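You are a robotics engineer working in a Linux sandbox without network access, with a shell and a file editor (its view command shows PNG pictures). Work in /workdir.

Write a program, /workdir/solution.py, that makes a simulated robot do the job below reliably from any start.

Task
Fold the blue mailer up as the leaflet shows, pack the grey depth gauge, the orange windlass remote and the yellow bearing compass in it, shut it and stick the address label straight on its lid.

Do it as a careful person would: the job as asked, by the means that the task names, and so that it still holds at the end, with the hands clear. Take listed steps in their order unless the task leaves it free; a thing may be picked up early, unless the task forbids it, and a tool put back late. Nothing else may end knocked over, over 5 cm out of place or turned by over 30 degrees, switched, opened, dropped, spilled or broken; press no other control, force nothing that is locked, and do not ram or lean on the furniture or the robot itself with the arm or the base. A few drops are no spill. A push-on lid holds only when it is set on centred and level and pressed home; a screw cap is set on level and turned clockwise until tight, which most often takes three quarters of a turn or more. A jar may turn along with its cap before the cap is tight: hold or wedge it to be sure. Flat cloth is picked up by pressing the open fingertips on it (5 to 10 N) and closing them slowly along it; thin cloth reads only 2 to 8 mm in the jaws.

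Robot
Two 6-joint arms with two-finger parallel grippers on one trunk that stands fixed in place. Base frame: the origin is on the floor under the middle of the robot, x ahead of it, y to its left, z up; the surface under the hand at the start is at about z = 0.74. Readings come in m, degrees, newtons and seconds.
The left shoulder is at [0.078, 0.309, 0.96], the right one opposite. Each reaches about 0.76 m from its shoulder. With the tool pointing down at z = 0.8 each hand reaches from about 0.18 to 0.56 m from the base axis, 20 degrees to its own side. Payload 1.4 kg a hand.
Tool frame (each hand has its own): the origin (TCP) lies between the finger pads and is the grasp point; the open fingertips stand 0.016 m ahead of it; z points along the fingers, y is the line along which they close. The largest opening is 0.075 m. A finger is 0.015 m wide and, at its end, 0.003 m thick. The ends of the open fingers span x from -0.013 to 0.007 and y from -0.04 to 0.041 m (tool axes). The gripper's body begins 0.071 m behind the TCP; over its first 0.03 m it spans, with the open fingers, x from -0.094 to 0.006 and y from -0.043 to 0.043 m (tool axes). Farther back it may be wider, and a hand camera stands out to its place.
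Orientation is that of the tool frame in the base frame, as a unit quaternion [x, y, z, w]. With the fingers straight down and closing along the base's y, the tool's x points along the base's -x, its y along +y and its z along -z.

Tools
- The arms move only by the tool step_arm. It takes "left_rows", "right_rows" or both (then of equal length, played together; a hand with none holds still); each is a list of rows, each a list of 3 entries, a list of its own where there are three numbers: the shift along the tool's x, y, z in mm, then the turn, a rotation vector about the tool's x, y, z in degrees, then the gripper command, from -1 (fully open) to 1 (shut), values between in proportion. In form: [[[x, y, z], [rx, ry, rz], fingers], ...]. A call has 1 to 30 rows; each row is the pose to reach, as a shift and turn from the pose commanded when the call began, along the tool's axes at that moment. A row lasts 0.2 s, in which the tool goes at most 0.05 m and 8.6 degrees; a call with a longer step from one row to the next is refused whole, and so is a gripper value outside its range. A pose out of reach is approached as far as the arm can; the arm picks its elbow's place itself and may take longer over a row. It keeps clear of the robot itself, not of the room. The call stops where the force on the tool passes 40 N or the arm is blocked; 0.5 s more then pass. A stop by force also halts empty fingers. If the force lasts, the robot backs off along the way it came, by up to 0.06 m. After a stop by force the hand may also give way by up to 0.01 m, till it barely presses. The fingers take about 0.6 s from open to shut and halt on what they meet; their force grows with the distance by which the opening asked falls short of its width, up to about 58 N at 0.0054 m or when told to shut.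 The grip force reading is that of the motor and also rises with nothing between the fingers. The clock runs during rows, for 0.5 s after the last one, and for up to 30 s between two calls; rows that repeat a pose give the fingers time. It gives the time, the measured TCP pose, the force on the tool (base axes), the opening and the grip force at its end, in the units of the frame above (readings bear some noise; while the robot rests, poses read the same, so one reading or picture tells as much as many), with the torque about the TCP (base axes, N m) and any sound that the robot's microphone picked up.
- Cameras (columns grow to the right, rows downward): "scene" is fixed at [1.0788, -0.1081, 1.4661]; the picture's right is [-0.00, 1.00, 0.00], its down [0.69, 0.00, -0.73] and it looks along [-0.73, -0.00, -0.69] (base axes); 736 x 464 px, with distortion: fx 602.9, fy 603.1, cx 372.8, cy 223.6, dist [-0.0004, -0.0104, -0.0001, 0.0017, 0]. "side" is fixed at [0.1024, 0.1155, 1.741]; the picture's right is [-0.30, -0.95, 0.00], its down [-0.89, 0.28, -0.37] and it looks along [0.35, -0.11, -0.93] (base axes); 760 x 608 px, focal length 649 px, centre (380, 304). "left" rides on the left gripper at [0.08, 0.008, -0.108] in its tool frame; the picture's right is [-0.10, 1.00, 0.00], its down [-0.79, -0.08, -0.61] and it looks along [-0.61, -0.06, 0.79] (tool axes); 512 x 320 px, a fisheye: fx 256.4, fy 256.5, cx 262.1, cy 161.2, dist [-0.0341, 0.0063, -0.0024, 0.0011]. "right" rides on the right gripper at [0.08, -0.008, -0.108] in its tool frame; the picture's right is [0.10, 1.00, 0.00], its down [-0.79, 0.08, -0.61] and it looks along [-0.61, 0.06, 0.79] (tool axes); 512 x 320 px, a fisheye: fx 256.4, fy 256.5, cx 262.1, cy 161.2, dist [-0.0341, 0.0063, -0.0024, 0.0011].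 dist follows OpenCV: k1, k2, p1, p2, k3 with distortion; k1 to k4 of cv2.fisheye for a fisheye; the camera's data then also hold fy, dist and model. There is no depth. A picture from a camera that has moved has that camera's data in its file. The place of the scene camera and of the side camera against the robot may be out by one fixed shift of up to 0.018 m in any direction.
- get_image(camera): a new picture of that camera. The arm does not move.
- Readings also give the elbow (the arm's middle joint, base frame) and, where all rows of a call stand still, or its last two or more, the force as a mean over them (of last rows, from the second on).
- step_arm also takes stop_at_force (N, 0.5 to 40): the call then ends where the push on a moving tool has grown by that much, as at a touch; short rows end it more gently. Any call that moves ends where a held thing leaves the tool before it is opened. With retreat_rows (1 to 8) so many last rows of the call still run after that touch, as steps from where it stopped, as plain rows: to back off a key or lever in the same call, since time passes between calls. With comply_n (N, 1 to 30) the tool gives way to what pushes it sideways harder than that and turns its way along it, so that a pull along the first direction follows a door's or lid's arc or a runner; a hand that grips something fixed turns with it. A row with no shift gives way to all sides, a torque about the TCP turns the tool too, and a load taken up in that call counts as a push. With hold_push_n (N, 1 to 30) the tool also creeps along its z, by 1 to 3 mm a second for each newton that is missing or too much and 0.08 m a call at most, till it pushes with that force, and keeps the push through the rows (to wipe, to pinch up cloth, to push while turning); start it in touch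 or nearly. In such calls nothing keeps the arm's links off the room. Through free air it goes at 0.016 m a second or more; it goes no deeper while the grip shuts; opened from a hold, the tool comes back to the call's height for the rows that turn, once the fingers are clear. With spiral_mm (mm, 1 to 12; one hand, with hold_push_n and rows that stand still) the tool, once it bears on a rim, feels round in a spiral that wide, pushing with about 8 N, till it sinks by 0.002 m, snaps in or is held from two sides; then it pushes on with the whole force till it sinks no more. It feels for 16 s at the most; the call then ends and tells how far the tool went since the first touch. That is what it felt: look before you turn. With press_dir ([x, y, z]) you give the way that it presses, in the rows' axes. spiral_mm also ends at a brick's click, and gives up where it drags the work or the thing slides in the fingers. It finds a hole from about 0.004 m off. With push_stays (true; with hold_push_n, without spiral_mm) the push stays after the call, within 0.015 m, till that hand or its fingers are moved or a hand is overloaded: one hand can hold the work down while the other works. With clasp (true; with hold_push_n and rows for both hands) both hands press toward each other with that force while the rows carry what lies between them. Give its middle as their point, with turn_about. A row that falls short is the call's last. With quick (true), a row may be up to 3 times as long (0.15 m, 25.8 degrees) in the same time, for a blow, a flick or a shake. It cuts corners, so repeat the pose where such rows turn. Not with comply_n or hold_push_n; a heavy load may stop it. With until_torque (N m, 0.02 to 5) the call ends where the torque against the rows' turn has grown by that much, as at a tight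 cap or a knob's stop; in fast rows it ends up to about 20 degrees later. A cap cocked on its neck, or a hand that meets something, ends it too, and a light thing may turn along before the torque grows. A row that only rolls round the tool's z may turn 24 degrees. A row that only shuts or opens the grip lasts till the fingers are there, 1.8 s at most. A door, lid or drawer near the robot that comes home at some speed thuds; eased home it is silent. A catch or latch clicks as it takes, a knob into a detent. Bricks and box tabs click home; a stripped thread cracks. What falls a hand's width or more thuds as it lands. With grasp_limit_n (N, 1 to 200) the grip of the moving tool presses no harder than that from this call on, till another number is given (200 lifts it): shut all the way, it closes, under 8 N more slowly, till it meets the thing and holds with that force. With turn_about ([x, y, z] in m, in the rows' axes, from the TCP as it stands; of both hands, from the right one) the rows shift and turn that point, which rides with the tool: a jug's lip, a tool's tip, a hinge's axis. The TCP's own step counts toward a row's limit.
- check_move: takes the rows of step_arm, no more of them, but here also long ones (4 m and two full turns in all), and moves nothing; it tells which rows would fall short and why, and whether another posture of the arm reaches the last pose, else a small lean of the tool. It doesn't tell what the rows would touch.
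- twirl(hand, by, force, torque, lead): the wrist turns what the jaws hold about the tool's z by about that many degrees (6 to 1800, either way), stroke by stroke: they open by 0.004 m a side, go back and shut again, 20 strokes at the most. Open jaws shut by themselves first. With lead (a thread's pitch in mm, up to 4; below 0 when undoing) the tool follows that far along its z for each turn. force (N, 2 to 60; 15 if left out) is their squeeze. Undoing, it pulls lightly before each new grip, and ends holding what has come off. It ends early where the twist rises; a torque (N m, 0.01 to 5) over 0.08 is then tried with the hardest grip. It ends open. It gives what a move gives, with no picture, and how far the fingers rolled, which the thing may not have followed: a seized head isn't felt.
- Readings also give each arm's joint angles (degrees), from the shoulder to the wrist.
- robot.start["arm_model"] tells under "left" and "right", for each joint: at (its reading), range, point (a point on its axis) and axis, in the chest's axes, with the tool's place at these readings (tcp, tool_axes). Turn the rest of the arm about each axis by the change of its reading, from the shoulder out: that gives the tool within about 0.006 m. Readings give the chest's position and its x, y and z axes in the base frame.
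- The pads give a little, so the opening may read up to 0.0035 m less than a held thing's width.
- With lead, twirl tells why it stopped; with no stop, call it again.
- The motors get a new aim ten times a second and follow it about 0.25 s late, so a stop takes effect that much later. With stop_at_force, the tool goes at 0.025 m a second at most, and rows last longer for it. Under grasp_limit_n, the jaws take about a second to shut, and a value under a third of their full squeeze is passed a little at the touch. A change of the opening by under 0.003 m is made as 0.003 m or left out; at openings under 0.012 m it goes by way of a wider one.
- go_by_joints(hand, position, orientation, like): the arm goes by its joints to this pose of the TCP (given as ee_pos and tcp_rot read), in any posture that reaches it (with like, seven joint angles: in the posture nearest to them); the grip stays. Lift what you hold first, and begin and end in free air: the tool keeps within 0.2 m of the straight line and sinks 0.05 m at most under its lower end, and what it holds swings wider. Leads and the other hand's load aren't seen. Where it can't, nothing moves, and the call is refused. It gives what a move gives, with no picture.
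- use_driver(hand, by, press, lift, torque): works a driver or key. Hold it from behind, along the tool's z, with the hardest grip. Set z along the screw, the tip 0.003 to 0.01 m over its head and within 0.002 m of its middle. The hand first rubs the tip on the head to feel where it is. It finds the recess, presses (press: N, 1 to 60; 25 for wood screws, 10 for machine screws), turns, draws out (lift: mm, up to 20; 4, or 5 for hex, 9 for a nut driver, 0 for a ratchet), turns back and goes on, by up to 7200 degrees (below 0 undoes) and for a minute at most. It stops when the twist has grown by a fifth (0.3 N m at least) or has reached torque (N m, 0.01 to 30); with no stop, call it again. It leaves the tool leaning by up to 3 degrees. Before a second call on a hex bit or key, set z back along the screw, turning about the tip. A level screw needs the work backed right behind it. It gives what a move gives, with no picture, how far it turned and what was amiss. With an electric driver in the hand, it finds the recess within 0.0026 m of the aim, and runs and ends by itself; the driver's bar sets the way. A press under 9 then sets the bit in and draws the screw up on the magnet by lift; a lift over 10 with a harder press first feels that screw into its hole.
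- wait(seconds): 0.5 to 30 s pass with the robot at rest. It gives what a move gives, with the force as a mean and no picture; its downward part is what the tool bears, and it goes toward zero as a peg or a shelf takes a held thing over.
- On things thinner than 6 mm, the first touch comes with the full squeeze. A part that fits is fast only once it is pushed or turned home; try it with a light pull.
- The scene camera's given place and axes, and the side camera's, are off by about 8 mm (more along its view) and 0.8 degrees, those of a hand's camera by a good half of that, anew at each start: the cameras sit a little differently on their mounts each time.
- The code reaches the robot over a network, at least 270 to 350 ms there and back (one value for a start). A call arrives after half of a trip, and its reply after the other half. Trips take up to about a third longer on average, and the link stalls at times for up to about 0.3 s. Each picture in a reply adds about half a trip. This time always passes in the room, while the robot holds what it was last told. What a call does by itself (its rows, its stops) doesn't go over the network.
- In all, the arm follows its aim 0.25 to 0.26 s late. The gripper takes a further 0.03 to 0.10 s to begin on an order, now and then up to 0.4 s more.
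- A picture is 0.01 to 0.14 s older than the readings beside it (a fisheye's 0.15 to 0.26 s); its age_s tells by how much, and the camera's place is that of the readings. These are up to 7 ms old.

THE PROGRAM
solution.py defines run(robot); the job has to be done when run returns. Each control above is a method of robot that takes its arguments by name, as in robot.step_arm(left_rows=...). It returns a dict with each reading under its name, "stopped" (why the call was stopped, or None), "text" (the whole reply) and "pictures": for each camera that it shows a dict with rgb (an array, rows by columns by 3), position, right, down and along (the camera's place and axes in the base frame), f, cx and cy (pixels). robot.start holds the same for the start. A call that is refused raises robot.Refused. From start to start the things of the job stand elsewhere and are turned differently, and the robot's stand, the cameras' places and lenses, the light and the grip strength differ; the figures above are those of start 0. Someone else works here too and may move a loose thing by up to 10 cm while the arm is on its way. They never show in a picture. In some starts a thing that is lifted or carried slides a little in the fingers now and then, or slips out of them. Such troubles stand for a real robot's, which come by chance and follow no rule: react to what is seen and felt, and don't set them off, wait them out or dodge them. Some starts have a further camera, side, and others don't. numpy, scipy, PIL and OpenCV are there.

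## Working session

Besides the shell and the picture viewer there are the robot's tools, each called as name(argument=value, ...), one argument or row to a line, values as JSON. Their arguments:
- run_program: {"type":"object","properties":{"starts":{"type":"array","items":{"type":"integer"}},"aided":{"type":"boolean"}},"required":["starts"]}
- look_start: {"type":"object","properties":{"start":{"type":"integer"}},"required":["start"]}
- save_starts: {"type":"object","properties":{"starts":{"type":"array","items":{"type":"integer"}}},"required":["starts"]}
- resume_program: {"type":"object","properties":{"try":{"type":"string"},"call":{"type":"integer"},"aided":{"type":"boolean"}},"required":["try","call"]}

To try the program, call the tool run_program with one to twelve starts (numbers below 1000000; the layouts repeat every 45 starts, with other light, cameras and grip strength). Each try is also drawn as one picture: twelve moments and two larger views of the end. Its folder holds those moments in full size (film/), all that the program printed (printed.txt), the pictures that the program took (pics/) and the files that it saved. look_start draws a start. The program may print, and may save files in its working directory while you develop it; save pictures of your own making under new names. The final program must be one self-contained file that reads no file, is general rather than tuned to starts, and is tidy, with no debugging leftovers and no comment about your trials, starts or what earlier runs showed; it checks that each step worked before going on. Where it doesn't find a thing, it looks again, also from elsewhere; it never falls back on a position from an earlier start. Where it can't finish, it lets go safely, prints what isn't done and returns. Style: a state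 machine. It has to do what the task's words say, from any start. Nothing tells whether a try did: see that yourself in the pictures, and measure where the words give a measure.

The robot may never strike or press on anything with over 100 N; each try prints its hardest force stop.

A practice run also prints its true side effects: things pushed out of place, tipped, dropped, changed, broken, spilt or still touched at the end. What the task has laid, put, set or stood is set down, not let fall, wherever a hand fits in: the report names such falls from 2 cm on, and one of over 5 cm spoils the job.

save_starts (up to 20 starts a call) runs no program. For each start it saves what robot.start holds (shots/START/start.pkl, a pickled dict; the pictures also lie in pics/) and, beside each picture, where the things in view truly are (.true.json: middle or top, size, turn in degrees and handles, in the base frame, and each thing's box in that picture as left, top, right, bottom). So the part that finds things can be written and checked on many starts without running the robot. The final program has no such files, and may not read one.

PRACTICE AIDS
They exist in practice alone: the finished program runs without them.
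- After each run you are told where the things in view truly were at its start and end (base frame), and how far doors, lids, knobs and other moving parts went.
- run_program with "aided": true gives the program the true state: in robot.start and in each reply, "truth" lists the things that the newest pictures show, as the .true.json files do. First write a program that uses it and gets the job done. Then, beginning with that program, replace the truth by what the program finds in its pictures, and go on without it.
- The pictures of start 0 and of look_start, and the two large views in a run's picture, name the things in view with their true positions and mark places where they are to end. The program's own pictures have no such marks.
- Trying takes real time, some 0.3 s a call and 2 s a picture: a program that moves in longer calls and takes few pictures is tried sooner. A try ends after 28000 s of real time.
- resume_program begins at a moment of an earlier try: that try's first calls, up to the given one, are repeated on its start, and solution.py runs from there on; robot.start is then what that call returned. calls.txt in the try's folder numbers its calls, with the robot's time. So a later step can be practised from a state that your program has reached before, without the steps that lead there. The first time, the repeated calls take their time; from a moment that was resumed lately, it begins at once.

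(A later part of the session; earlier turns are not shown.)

```bash
cd /workdir/dev; cat p45_eyes.py p50_work.py x_dev.py
```

```text
# ---------------------------------------------------------------- looking

def own_hand_mask(view, tool, opening):
    """Where a hand camera's picture shows the hand itself, or nothing."""
    finger = np.array([(0.007, 0, 0.016), (0.007, 0.003, 0.016), (-0.005, 0, 0.016), (-0.005, 0.003, 0.016),
                       (0.007, 0.007, -0.018), (0.007, 0.022, -0.055), (0.007, 0.022, -0.068), (0.007, 0, -0.068),
                       (-0.05, 0, -0.033), (-0.094, 0, -0.05), (-0.094, 0, -0.068)]) + (0, opening / 2, 0)
    palm = np.array([(x, y, z) for x in (-0.094, 0.008) for y in (-0.05, 0, 0.05) for z in (-0.062, -0.1)])
    mask = np.zeros(view.rgb.shape[:2], np.uint8)
    for part in (finger, finger * (1, -1, 1), palm):
        cv2.fillConvexPoly(mask, cv2.convexHull(view.project(carry(tool, part)).round().astype(np.int32)), 1)
    rim = cv2.morphologyEx((view.smooth.max(2) < 14).astype(np.uint8), cv2.MORPH_OPEN, np.ones((5, 5), np.uint8))
    rim[:, 70:-70] = 0
    return cv2.dilate(mask | rim, np.ones((7, 7), np.uint8))


class Eyes:
    """Takes pictures with the cameras' corrected places, and calibrates the arms and cameras on the flat blank."""

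    ERROR_DOUBT = np.array([(1, 1, 1, 3, 2.5, 2.5), (0, 0.05, 0.12, 0.2, 0.2, 0)])
    STAND_DOUBT = np.array([0.01, 0.008, 0.006, 0.01, 0.02, 0.001])
    MOUNT_DOUBT = np.array([0.004, 0.004, 0.008, 0.007, 0.007, 0.007])

    def __init__(self, motion):
        self.robot, self.arms = motion.robot, motion.arms
        self.fixed = {name: None for name in self.robot.start['pictures'] if name not in SIDE}
        self.calibrated, self.last = False, {}

    def arms_before(self, camera):
        margin = (0, 0, 0, 0.008 if self.calibrated else 0.02)
        return np.vstack([arm_balls(arm.true.frames(arm.joints), arm.opening) + margin
                          for hand, arm in self.arms.items() if hand != camera])

    def views(self, *cameras):
        return [self.view(camera) for camera in cameras]

    def view(self, camera):
        view = self.last[camera] = View(self.robot.get_image(camera=camera)['pictures'][camera])
        view.camera, view.robot = camera, self.arms_before(camera)
        if camera in SIDE:
            arm = self.arms[camera]
            arm.seen = np.zeros(6)
            view.reading = arm.reading
            view.nominal = inverse(arm.nominal.tool(arm.reading)) @ view.pose
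            view.pose = arm.pose @ view.nominal @ arm.mount
            view.mask = own_hand_mask(view, arm.pose, arm.opening)
            view.slack = (joint_twists(arm.true.frames(arm.joints)).T * np.radians(SLACK) if self.calibrated
                          else free_twists(view.eye, 0.012, 3))
        elif self.fixed[camera] is None:
            view.slack = free_twists(view.eye, 0.008, 0.6)
        else:
            view.pose, view.slack = self.fixed[camera], free_twists(view.eye, 0.001, 0.1)
        return view

    def imagine(self, hand, tool):
        """A view, but for its picture, as a hand's camera would have it."""
        view = copy.copy(self.last[hand])
        view.pose, view.robot = tool @ view.nominal @ self.arms[hand].mount, self.arms_before(hand)
        return view

    def learn(self, fit):
        """Keeps what a fit shows of where each hand is."""
        for k, view in enumerate(fit.views):
            if view.camera in SIDE and abs(view.reading - self.arms[view.camera].reading).max() < 0.5:
                self.arms[view.camera].seen = SLACK * fit.x[fit.part(2 + k)]

    def calibrate(self, place, views):
        """Finds the joints' errors, the cameras' places and the blank's place, which it returns."""
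        sights, fits = [], [Fit(Mailer(place), [view], np.zeros((6, 0)), {}, rounds=11) for view in views]
        views = [fit.views[0] for fit in fits]
        for view, fit in zip(views, fits):
            if view.camera in SIDE and fit.quality > 0.5:
                doubt = view.slack @ np.linalg.inv(fit.information[-6:, -6:] + np.eye(6)) @ view.slack.T
                frames = self.arms[view.camera].nominal.frames(view.reading)
                slack = joint_twists(frames).T * np.radians(SLACK)
                whiten = np.linalg.inv(np.linalg.cholesky(doubt + slack @ slack.T))
                sights.append((view, np.array([np.ones(6), gravity_torque(frames)]), whiten))

        def unpack(x):
            arms = {hand: (part[:12].reshape(2, 6) * self.ERROR_DOUBT + (0 * SAG, SAG),
                           Linkage(hand, small_motion(part[12:18] * self.STAND_DOUBT)),
                           small_motion(part[18:] * self.MOUNT_DOUBT))
                    for hand, part in zip(SIDE, x[3:].reshape(2, 24))}
            return place @ frame(turn(Z, x[2]), (0.01 * x[0], 0.01 * x[1], 0)) @ inverse(place), arms

        def misfits(x):
            moved, arms = unpack(x)
            rows = []
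            for view, terms, whiten in sights:
                errors, linkage, mount = arms[view.camera]
                camera = linkage.tool(view.reading + (errors * terms).sum(0)) @ view.nominal @ mount
                seen = moved @ view.pose
                off = rotvec(seen[:3, :3] @ camera[:3, :3].T)
                rows.append(whiten @ np.r_[seen[:3, 3] - camera[:3, 3] - cross(off, camera[:3, 3]), off])
            return np.array(rows)

        if len(sights) < 10:
            raise Setback('too few of the views show the blank')
        x, weights = np.zeros(51), np.ones((len(sights), 1))
        for _ in range(4):
            x = least_squares(lambda x: np.r_[(misfits(x) * weights).ravel(), x], x, max_nfev=6, x_scale=1.0).x
            sizes = np.sqrt((misfits(x) ** 2).mean(1))
            weights = 1 / np.sqrt(1 + (sizes[:, None] / 1.5) ** 4)
        good = [view.camera for (view, _, _), misfit in zip(sights, sizes) if misfit < 2]
        if min(good.count(hand) for hand in SIDE) < 5:
            raise Setback('the views of the blank do not agree')
        moved, arms = unpack(x)
        for hand, arm in self.arms.items():
            arm.errors, arm.true, arm.mount = arms[hand]
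        for view in views:
            if view.camera in self.fixed:
                self.fixed[view.camera] = moved @ view.pose
        self.calibrated = True
        return moved @ place


# ---------------------------------------------------------------- moving about and watching the mailer

def level_doubt(place, metres, degrees):
    return free_twists(place[:3, 3], (metres, metres, 0), (0, 0, degrees))


def merit(margins, liking):
    least = margins.min(-1)
    return np.minimum(least, 0.9) + 0.3 * np.clip(margins, -3, 1.6).mean(-1) + liking * np.clip(least + 0.5, 0, 1)


class Manoeuvre:
    """Named lists of steps, and further margins and a liking by which to choose among such manoeuvres.

    snug is by how much less than the usual margin it may come near the card, and alone is how many of its steps
    are over before the other hand comes to help.
    """

    def __init__(self, margins=(), liking=0.0, snug=0.0, alone=0, **parts):
        self.parts, self.margins, self.liking, self.snug, self.alone = parts, margins, liking, snug, alone

    def __getitem__(self, name):
        return self.parts[name]

    @property
    def steps(self):
        """The steps that are to be checked for room."""
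        return [step for part in self.parts.values() for step in part if step.card is not None]


class Errand:
    """What a hand is to do: build makes the manoeuvre from numbers within bounds, for the things as then known."""

    def __init__(self, hand, build, bounds, numbers=None, margin=None):
        self.hand, self.build, self.bounds, self.numbers, self.margin = hand, build, bounds, numbers, margin

    def __call__(self):
        return self.build(*self.numbers)


class Workplace:
    """The robot, the room and the mailer as they are known, and the ways to move among them and look again."""

    def __init__(self, robot):
        self.motion = Motion(robot)
        self.arms = self.motion.arms
        self.eyes = Eyes(self.motion)
        self.room = Room()
        self.random = np.random.default_rng(0)
        self.mailer = None

    def posture(self, hand):
        arm = self.arms[hand]
        return Posture(arm, arm.joints_at(arm.goal), max(arm.opening, arm.grip), arm.load)

    def sweep(self, errand):
        """All the room that an arm takes on an errand, as one posture."""
        manoeuvre = errand()
        arm, steps = self.arms[errand.hand], manoeuvre.steps[manoeuvre.alone:]
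        posture = Posture(arm, np.array([arm.true.solve(step.pose)[0] for step in steps]),
                          np.array([step.opening for step in steps]))
        keep = np.r_[0:len(FINGERS):3, len(FINGERS):posture.balls.shape[1]]
        posture.balls, posture.told = posture.balls[:, keep].reshape(-1, 4), posture.told[:, keep].reshape(-1, 4)
        return posture

    def margins(self, hand, manoeuvre, other=None, moved=np.eye(4)):
        """[try, margin]: the least margins of a stack of manoeuvres, were they moved along with the mailer."""
        arm, steps = self.arms[hand], [step.moved(moved) for step in manoeuvre.steps]
        solved = [arm.true.solve(step.pose) for step in steps]
        reach = np.min([np.minimum(joint_margin(joints) + 4, stretch - 3) for joints, stretch in solved], 0) / 10
        least = np.full(reach.shape + (6,), 2.0)
        least[:, 0] = reach
        near = reach >= min(0, np.median(reach))
        least[~near, 1:], moved = -3, np.broadcast_to(moved, reach.shape + (4, 4))[near]
        for step, (joints, _) in zip(steps, solved):
            load = step.yielding(arm.true.frames(joints))
            posture = Posture(arm, joints[near], np.broadcast_to(step.opening, reach.shape)[near], load[near])
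            least[near] = np.minimum(least[near], self.room.margins(posture, step.card.frames(), other, step.touch, moved))
        least[:, 5] += manoeuvre.snug
        return np.column_stack([least] + [np.broadcast_to(margin, reach.shape) for margin in manoeuvre.margins])

    def plan(self, errand, other=None):
        """The errand with its best numbers and its least margin; other is the posture to keep clear of."""
        def rate(tries):
            manoeuvre = errand.build(*tries.T)
            return merit(self.margins(errand.hand, manoeuvre, other), manoeuvre.liking)

        best = optimise(rate, *zip(*errand.bounds), self.random)[0]
        return Errand(errand.hand, errand.build, errand.bounds, best,
                      self.margins(errand.hand, errand.build(*best[:, None]), other).min())

    def travel(self, hand, pose, opening, held=None, settle=True):
        """Takes a hand through free air to a pose; held is what it carries, as balls in the tool's frame."""
        arm = self.arms[hand]
        if arm.adrift:
            self.motion.anchor(hand)
        way, angle = apart(arm.meant, pose)
        if way > 0.12 or angle > 25:
            arm.seen = np.zeros(6)
        route = self.room.route(arm, arm.true.solve(pose)[0], max(opening, arm.opening), self.mailer.frames(),
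                                self.posture(OTHER[hand]), held)
        if route is None:
            raise Setback(f'no free way for the {hand} hand')
        self.motion.move(hand, [Step(arm.true.tool(joints), opening) for joints in route])
        if settle:
            self.motion.settle([hand])

    @staticmethod
    def berth(hand):
        """Where a hand waits, its camera toward the mailer."""
        return frame(leaning(-70 * SIDE[hand], 0, -10), (0.31, 0.36 * SIDE[hand], 0.97))

    def parked(self, hand):
        return Posture(self.arms[hand], self.arms[hand].true.solve(self.berth(hand))[0], OPEN)

    def park(self, hand):
        arm = self.arms[hand]
        if apart(arm.meant, self.berth(hand))[0] > 0.02:
            self.travel(hand, self.berth(hand), arm.grip if arm.grip > 0.005 else 0.02, settle=False)

    def gaze(self, hand, point, worth):
        """Takes a hand to where its camera looks at a point; worth rates the view that it would have."""
        arm = self.arms[hand]
        yaw, about_x, about_y, distance, up = self.random.uniform((-180, -50, -50, 0.17, 40), (180, 50, 40, 0.32, 58), (1500, 5)).T
        rotation = leaning(yaw, about_x, about_y)
        way = turned(rotation, turned(turn(Y, -up), Z))
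        poses = tool_at(rotation, point - scaled(way, distance), CAMERA)
        margins = self.margins(hand, Manoeuvre(hover=[Step(poses, 0.03, card=self.mailer)]), self.posture(OTHER[hand])).min(1)
        poses = poses[(margins > 1.2) & (way[:, 2] < -0.4)][:50]
        if not len(poses):
            raise Setback(f'no place for the {hand} hand to look from')
        ways = abs(arm.true.solve(poses)[0] - arm.joints).sum(1)
        best = np.argmax([worth(self.eyes.imagine(hand, pose)) for pose in poses] * (1 - ways / 1500))
        self.travel(hand, poses[best], 0.03, settle=False)
        return self.eyes.view(hand)

    def behold(self, hand, point, bearing=-Z):
        """A view of a point that nothing of the mailer hides, if it can be along the given bearing."""
        card = self.mailer.frames()
        return self.gaze(hand, point, lambda view: (2 + unit(point - view.eye) @ bearing) * (
            1 if first_hits(card, point + 0.005 * Z, view.eye[None])[0][0] > 1 else 0.1))

    def look(self, views, metres=0.003, degrees=1.0, doubts=(), ranges=()):
        """Fits the mailer to the views. It is taken to be that near to where it was, and its folds within their doubts;
        but it may have been moved farther, and the folds that have ranges may be anywhere within them."""
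        doubts = dict.fromkeys(NAMES[1:], 0.7) | dict.fromkeys(ranges, 7) | dict(doubts)

        def fitted(mailer, wider=1.0):
            return Fit(mailer, views, level_doubt(mailer.place, wider * metres, wider * degrees), doubts)

        fit = fitted(self.mailer)
        if fit.quality < 0.6:
            other = fitted(seek(views, self.mailer, 0.12, 40, {}, self.random), 2)
            fit = other if other.quality > fit.quality + 0.1 else fit
        if len(ranges) > 2:
            other = fitted(seek(views, fit.mailer, 0.003, 1, ranges, self.random))
            fit = other if other.score > fit.score + 20 else fit
        for name, (low, high) in dict(ranges).items():
            first = fit.mailer.folds[name]
            others = [fitted(fit.mailer.folded({name: angle})) for angle in np.arange(low, high + 1, 19) if abs(angle - first) > 9]
            fit = max([fit] + [other for other in others if other.shows(name) and other.score > fit.score + 20],
                      key=lambda other: other.score)
        if fit.quality < 0.35:
            raise Setback('the mailer is not where it was')
        self.eyes.learn(fit)
        self.mailer = fit.mailer.folded({name: self.mailer.folds[name] for name in ranges if not fit.shows(name)})
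        return fit

    def measure(self, hands, ranges):
        """Finds the angles of creases within their ranges, from further places where the first views do not tell."""
        views = self.eyes.views(hands[0], 'scene')
        for attempt in range(2 + len(ranges)):
            fit = self.look(views, 0.005, 2, ranges=ranges)
            unclear = [name for name in ranges if not fit.shows(name)]
            if not unclear or attempt > len(ranges):
                return unclear
            name, frames = unclear[attempt % len(unclear)], self.mailer.frames()
            flap = Flap(self.mailer, name)
            views.append(self.gaze(hands[attempt % len(hands)], flap.point(flap.middle, flap.length / 2), lambda view: (
                insight(view, frames, name) * min(min(size(view.eye - old.eye), 0.15) for old in views))))

    def sights_of(self, hand, count):
        """Joint angles from which a hand's camera looks at the blank."""
        yaw, about_x, about_y, u, v, height = self.random.uniform(
            (-180, -45, -40, -0.08, -0.06, 0.18), (180, 45, 35, 0.16, 0.14, 0.3), (60 * count, 6)).T
        rotation = leaning(yaw, about_x, about_y)
        gaze = turned(rotation, (-0.61, 0, 0.79))
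        eye = carry(self.mailer.place, vector(u, SIDE[hand] * v, 0)) + scaled(gaze, height / gaze[:, 2])
        joints, stretch = self.arms[hand].true.solve(tool_at(rotation, eye, CAMERA))
        good = (gaze[:, 2] < -0.6) & (rotation[:, 2, 2] < -0.6) & (np.minimum(joint_margin(joints), stretch) > 8)
        return joints[good][:count]

    def next_sights(self, seen):
        """For both hands at once: the sights most unlike those so far that a straight move leads to."""
        card, choices = self.mailer.frames(), []
        starts = {hand: arm.joints_at(arm.goal) for hand, arm in self.arms.items()}
        for pair in zip(*(self.sights_of(hand, 400) for hand in SIDE)):
            ends = dict(zip(SIDE, pair))
            postures = {hand: Posture(self.arms[hand], np.linspace(starts[hand], ends[hand], 16), OPEN) for hand in SIDE}
            margins = np.min([self.room.margins(postures[hand], card, postures[OTHER[hand]])[:, 1:].min(1)
                              for hand in SIDE], 0)
            if margins[-1] > 1.6 and margins.min() > min(1.6, margins[0] - 0.1):
                novelty = sum(min([80.0] + [size(ends[hand] - old[hand]) for old in seen]) for hand in SIDE)
                choices.append((novelty - 0.25 * max(abs(ends[hand] - starts[hand]).sum() for hand in SIDE), ends))
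                if len(choices) == 6:
                    break
        if not choices:
            raise Setback('no free place to look at the blank from')
        return max(choices, key=lambda choice: choice[0])[1]

    def find_blank(self):
        """Finds the flat blank with the fixed cameras, and keeps the hands well away from what stands round it."""
        views = self.eyes.views(*self.eyes.fixed)
        place = search(views, BLANK, TABLE, 0.006, 4)[0]
        fit = Fit(Mailer(place), views, level_doubt(place, 0.012, 2.5), {})
        if fit.quality < 0.35:
            raise Setback('the flat mailer is not to be seen')
        self.mailer, middle = fit.mailer, on_table(spot_of(fit.mailer.place) * (1, 1, 0))
        self.room.add('leaflet', middle @ shift(0.32, 0, 0) @ LEAFLET_BOX, (0.1, 0.35, 0.16))
        self.room.add('board', middle, (0.5, 0.2, 0.015))
        self.room.add('basket', middle @ shift(0.15, 0.5, 0), (0.35, 0.32, 0.1))
        self.room.add('feeder', middle @ shift(0.15, -0.42, 0), (0.35, 0.26, 0.09))

    def calibrate(self):
        """Looks at the flat blank from many sides with both hands, to learn where the hands truly are."""
        before, seen, views = self.eyes.view('scene'), [], []
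        for _ in range(8):
            seen.append(self.next_sights(seen))
            self.motion.play({hand: [Step(arm.true.tool(seen[-1][hand]), OPEN)] * 2 for hand, arm in self.arms.items()},
                             speed=0.035)
            views += self.eyes.views(*SIDE)
        for hand in SIDE:
            self.park(hand)
        views += self.eyes.views(*self.eyes.fixed)
        before.slack = before.slack[:, :0]
        after = copy.copy(self.eyes.last['scene'])
        after.slack = before.slack
        way, angle = apart(*(Fit(self.mailer, [view], level_doubt(self.mailer.place, 0.02, 4), {}, rounds=11).mailer.place
                             for view in (before, after)))
        if way > 0.004 or angle > 1.2:
            raise Setback('the blank has moved')
        self.mailer = Mailer(self.eyes.calibrate(self.mailer.place, views))


# ---- development harness
import pickle, glob, os, time, traceback, collections
np.set_printoptions(precision=3,suppress=True,linewidth=200)
SHORT=lambda n:n.replace('blue mailer ','').replace('lid wing','wing').replace('wall top','top').replace(' wall','').replace('lid tuck','tuck').replace('tuck flap','tuck')
ABB=lambda k:k.replace('right ','R').replace('left ','L').replace(' ear','E').replace('front','fr').replace('back','bk')
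class Spy:
    def __init__(s,robot,n=0): s.r=robot; s.n=n; s.truth={}; s.log=[]; s.job=None; s.fresh={}
    def __getattr__(s,k):
        a=getattr(s.r,k)
        if k in('start','Refused') or not callable(a): return a
        def f(**kw):
            try: r=a(**kw)
            finally: s.n+=1
            if k=='get_image':
                for t in r.get('truth') or []: s.truth[t['name']]=t; s.fresh[t['name']]=s.n
                s.log.append(dict(n=s.n,cam=kw['camera'],truth=r.get('truth'),state=freeze(s.job)))
            elif r.get('stopped') or any(w in r.get('text','') for w in('out of reach','sound','click','heard')): P('  !!',s.n,r.get('stopped'),[l[:150] for l in r['text'].split('\n') if not l.startswith(('left_','right_','chest','time','stopped'))])
            return r
        return f
LINES=[]
def P(*a): LINES.append(' '.join(str(x) for x in a))
def freeze(j):
    def plain(o):
        if isinstance(o,dict): return {k:plain(v) for k,v in o.items() if k not in('robot','pictures','truth','arm_model','random','letting_go','step')}
        if isinstance(o,(list,tuple)): return type(o)(plain(v) for v in o)
        if type(o).__name__=='View': return dict(__cls='View',**{k:v for k,v in o.__dict__.items() if k in('size','focal','centre','fisheye','dist','nominal','camera')})
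        if type(o).__name__ in('Arm','Motion','Eyes','Room','Mailer','Linkage') or o is j: return dict(__cls=type(o).__name__,**plain({k:v for k,v in o.__dict__.items() if not(k=='arms' and o is not j)}))
        if isinstance(o,np.ndarray): return o.copy()
        return o
    return plain(j)
def thaw(d,robot,cls=None):
    def build(o):
        if isinstance(o,dict) and '__cls' in o:
            x=object.__new__((cls or Dev) if o is d else globals()[o['__cls']]); x.__dict__.update({k:build(v) for k,v in o.items() if k!='__cls'}); return x
        if isinstance(o,dict): return {k:build(v) for k,v in o.items()}
        if isinstance(o,(list,tuple)): return type(o)(build(v) for v in o)
        return o.copy() if isinstance(o,np.ndarray) else o
    j=build(d)
    for a in j.arms.values(): a.step=None
    for v in getattr(j.eyes,'last',{}).values(): v.mask=np.zeros(v.size[::-1],np.uint8)
    j.motion.arms=j.eyes.arms=j.arms; j.motion.robot=j.eyes.robot=robot; j.random=np.random.default_rng(1); j.letting_go=None
    for k,v in DEFAULTS.items(): j.__dict__.setdefault(k,copy.copy(v))
    return j
DEFAULTS={}
def true_folds(j): return {SHORT(t['name']):t['now'] for t in j.motion.robot.truth.values() if 'now' in t}
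def brief(F): return ' '.join('%s=%.0f'%(ABB(k),v) for k,v in F.items() if abs(v)>=1.5 and not 88.5<v<91.5 or k in('lid',) and abs(v)>1.5)
def errs(j):
    T=true_folds(j); F=j.motion.robot.fresh
    return ' '.join('%s %.0f/%.0f'%(ABB(k),j.mailer.folds[k],v) for k,v in T.items() if abs(v-j.mailer.folds[k])>2.5 and k.split()[-1] not in('top',) and not(k.split()[0] in j.locked and 'inner' in k))
def tr(j,n):
    t=j.motion.robot.truth.get({'label':'address label'}.get(n,n))
    return '%s yaw %.0f tilt %.0f'%(t['centre'],t['yaw'],t['tilt']) if t else '-'
def sp(p): return '(%.3f %.3f %.0f)'%tuple(p)
class Dev(Job):
    def choose(s,options,hold=None):
        t=time.process_time(); r=super().choose(options,hold)
        P('  choose %.1f'%r[0],r[1].hand[0],r[1].numbers.round(3).tolist(),s.margins(r[1].hand,r[1].build(*r[1].numbers[:,None]))[0].round(1) if r[0]<.7 else '',*(('help %.1f'%r[2].margin,r[2].numbers.round(2).tolist()) if r[2] else ()),'%.0fs'%(time.process_time()-t)); return r
    def station(s,errands):
        t=time.process_time(); r=super().station(errands); P('  station %.1f'%r[0],sp(r[1]),errands[0].hand[0],'%.0fs'%(time.process_time()-t)); return r
    def slide(s,spot):
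        r=super().slide(spot); P('  slide',r,sp(spot),'->',sp(spot_of(s.mailer.place))); return r
    def look(s,views,*a,**k):
        f=super().look(views,*a,**k); R=k.get('ranges') or {}
        P('  ',s.motion.robot.n,'look',''.join(v.camera[0] for v in views),'q%.2f'%f.quality,sp(spot_of(s.mailer.place)),' '.join('%s=%.0f%s'%(ABB(n),f.mailer.folds[n],'' if f.shows(n) else '?') for n in R),'|',errs(s)); return f
    def sight(s,name,views):
        r=super().sight(name,views); P('  ',s.motion.robot.n,'sight',name.split()[-1],r,'%.2f'%MATCH[0],sp(spot_of(s.places[name])) if r else '',tr(s,name)); return r
    def grasp(s,hand,steps,*a):
        try: super().grasp(hand,steps,*a)
        finally:
            if steps['shut']: P('  ',s.motion.robot.n,'grasp',hand[0],'%.1f'%(1000*s.arms[hand].opening))
MATCH=[0]; _refine=refine
def refine(*a,**k):
    r=_refine(*a,**k); MATCH[0]=r[1]; return r
_wait=Motion.wait
def _spy_wait(s,seconds):
    _wait(s,seconds)
    if seconds>=3 and isinstance(s.robot,Spy) and PEEK:
        j=s.robot.job; j.eyes.view('scene'); T=true_folds(j)
        P('  ',s.robot.n,'held',' '.join('%s=%.1f'%(ABB(n),T.get(n,-99)) for n in j.unsure),' '.join('%s op %.1f lag %.1f F %s'%(h[0],1000*a.opening,1000*apart(a.pose,a.meant)[0],a.force.round()) for h,a in s.arms.items() if a.load.any()))
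Motion.wait=_spy_wait; PEEK=True
def stored(run,n): return pickle.load(open(glob.glob('/workdir/runs/%s*/cp.pkl'%run)[0],'rb'))[n]
def drive(robot,resume=None,until='done',cls=None,patience=99,state=None):
    spy=Spy(robot); cps={}
    if resume:
        first,d=stored(*resume); spy.n=resume[1]; j=thaw(d,spy,cls); state=state or first
    else: j=(cls or Dev)(spy); state='survey'
    spy.job=j; visits=collections.Counter(); hurt=False; sets=[]; times=[]
    try:
        while state not in('done',until) and visits[state]<STATES[state][1] and len(sets)<=patience:
            visits[state]+=1
            try:
                if hurt: j.recover(); hurt=False
                cps[spy.n]=(state,freeze(j)); P('#',spy.n,state,'t%.0f cpu%.0f'%(j.motion.reply['time'],time.process_time()),'|',brief(true_folds(j)))
                state=getattr(j,STATES[state][0].__name__)()
            except Setback as e:
                w=[f.name for f in traceback.extract_tb(e.__traceback__)][1:]; P('  SETBACK',spy.n,e,'/'.join(w)); hurt=True; sets.append('%d %s: %s'%(spy.n,state,str(e)[:70]))
        if not hurt: cps[spy.n]=(state,freeze(j))
    except Exception: P(traceback.format_exc()); print(traceback.format_exc()[-900:])
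    finally:
        if not getattr(robot,'dry',0):
            pickle.dump(cps,open('cp.pkl','wb')); pickle.dump(spy.log,open('log.pkl','wb')); open('trace.txt','w').write('\n'.join(LINES)+'\n')
            print('END',state,spy.n,'t%.0f cpu%.0f'%(j.motion.reply['time'],time.process_time()),brief(true_folds(j))); print('\n'.join(sets[:8]))
    return j,state,sets
```

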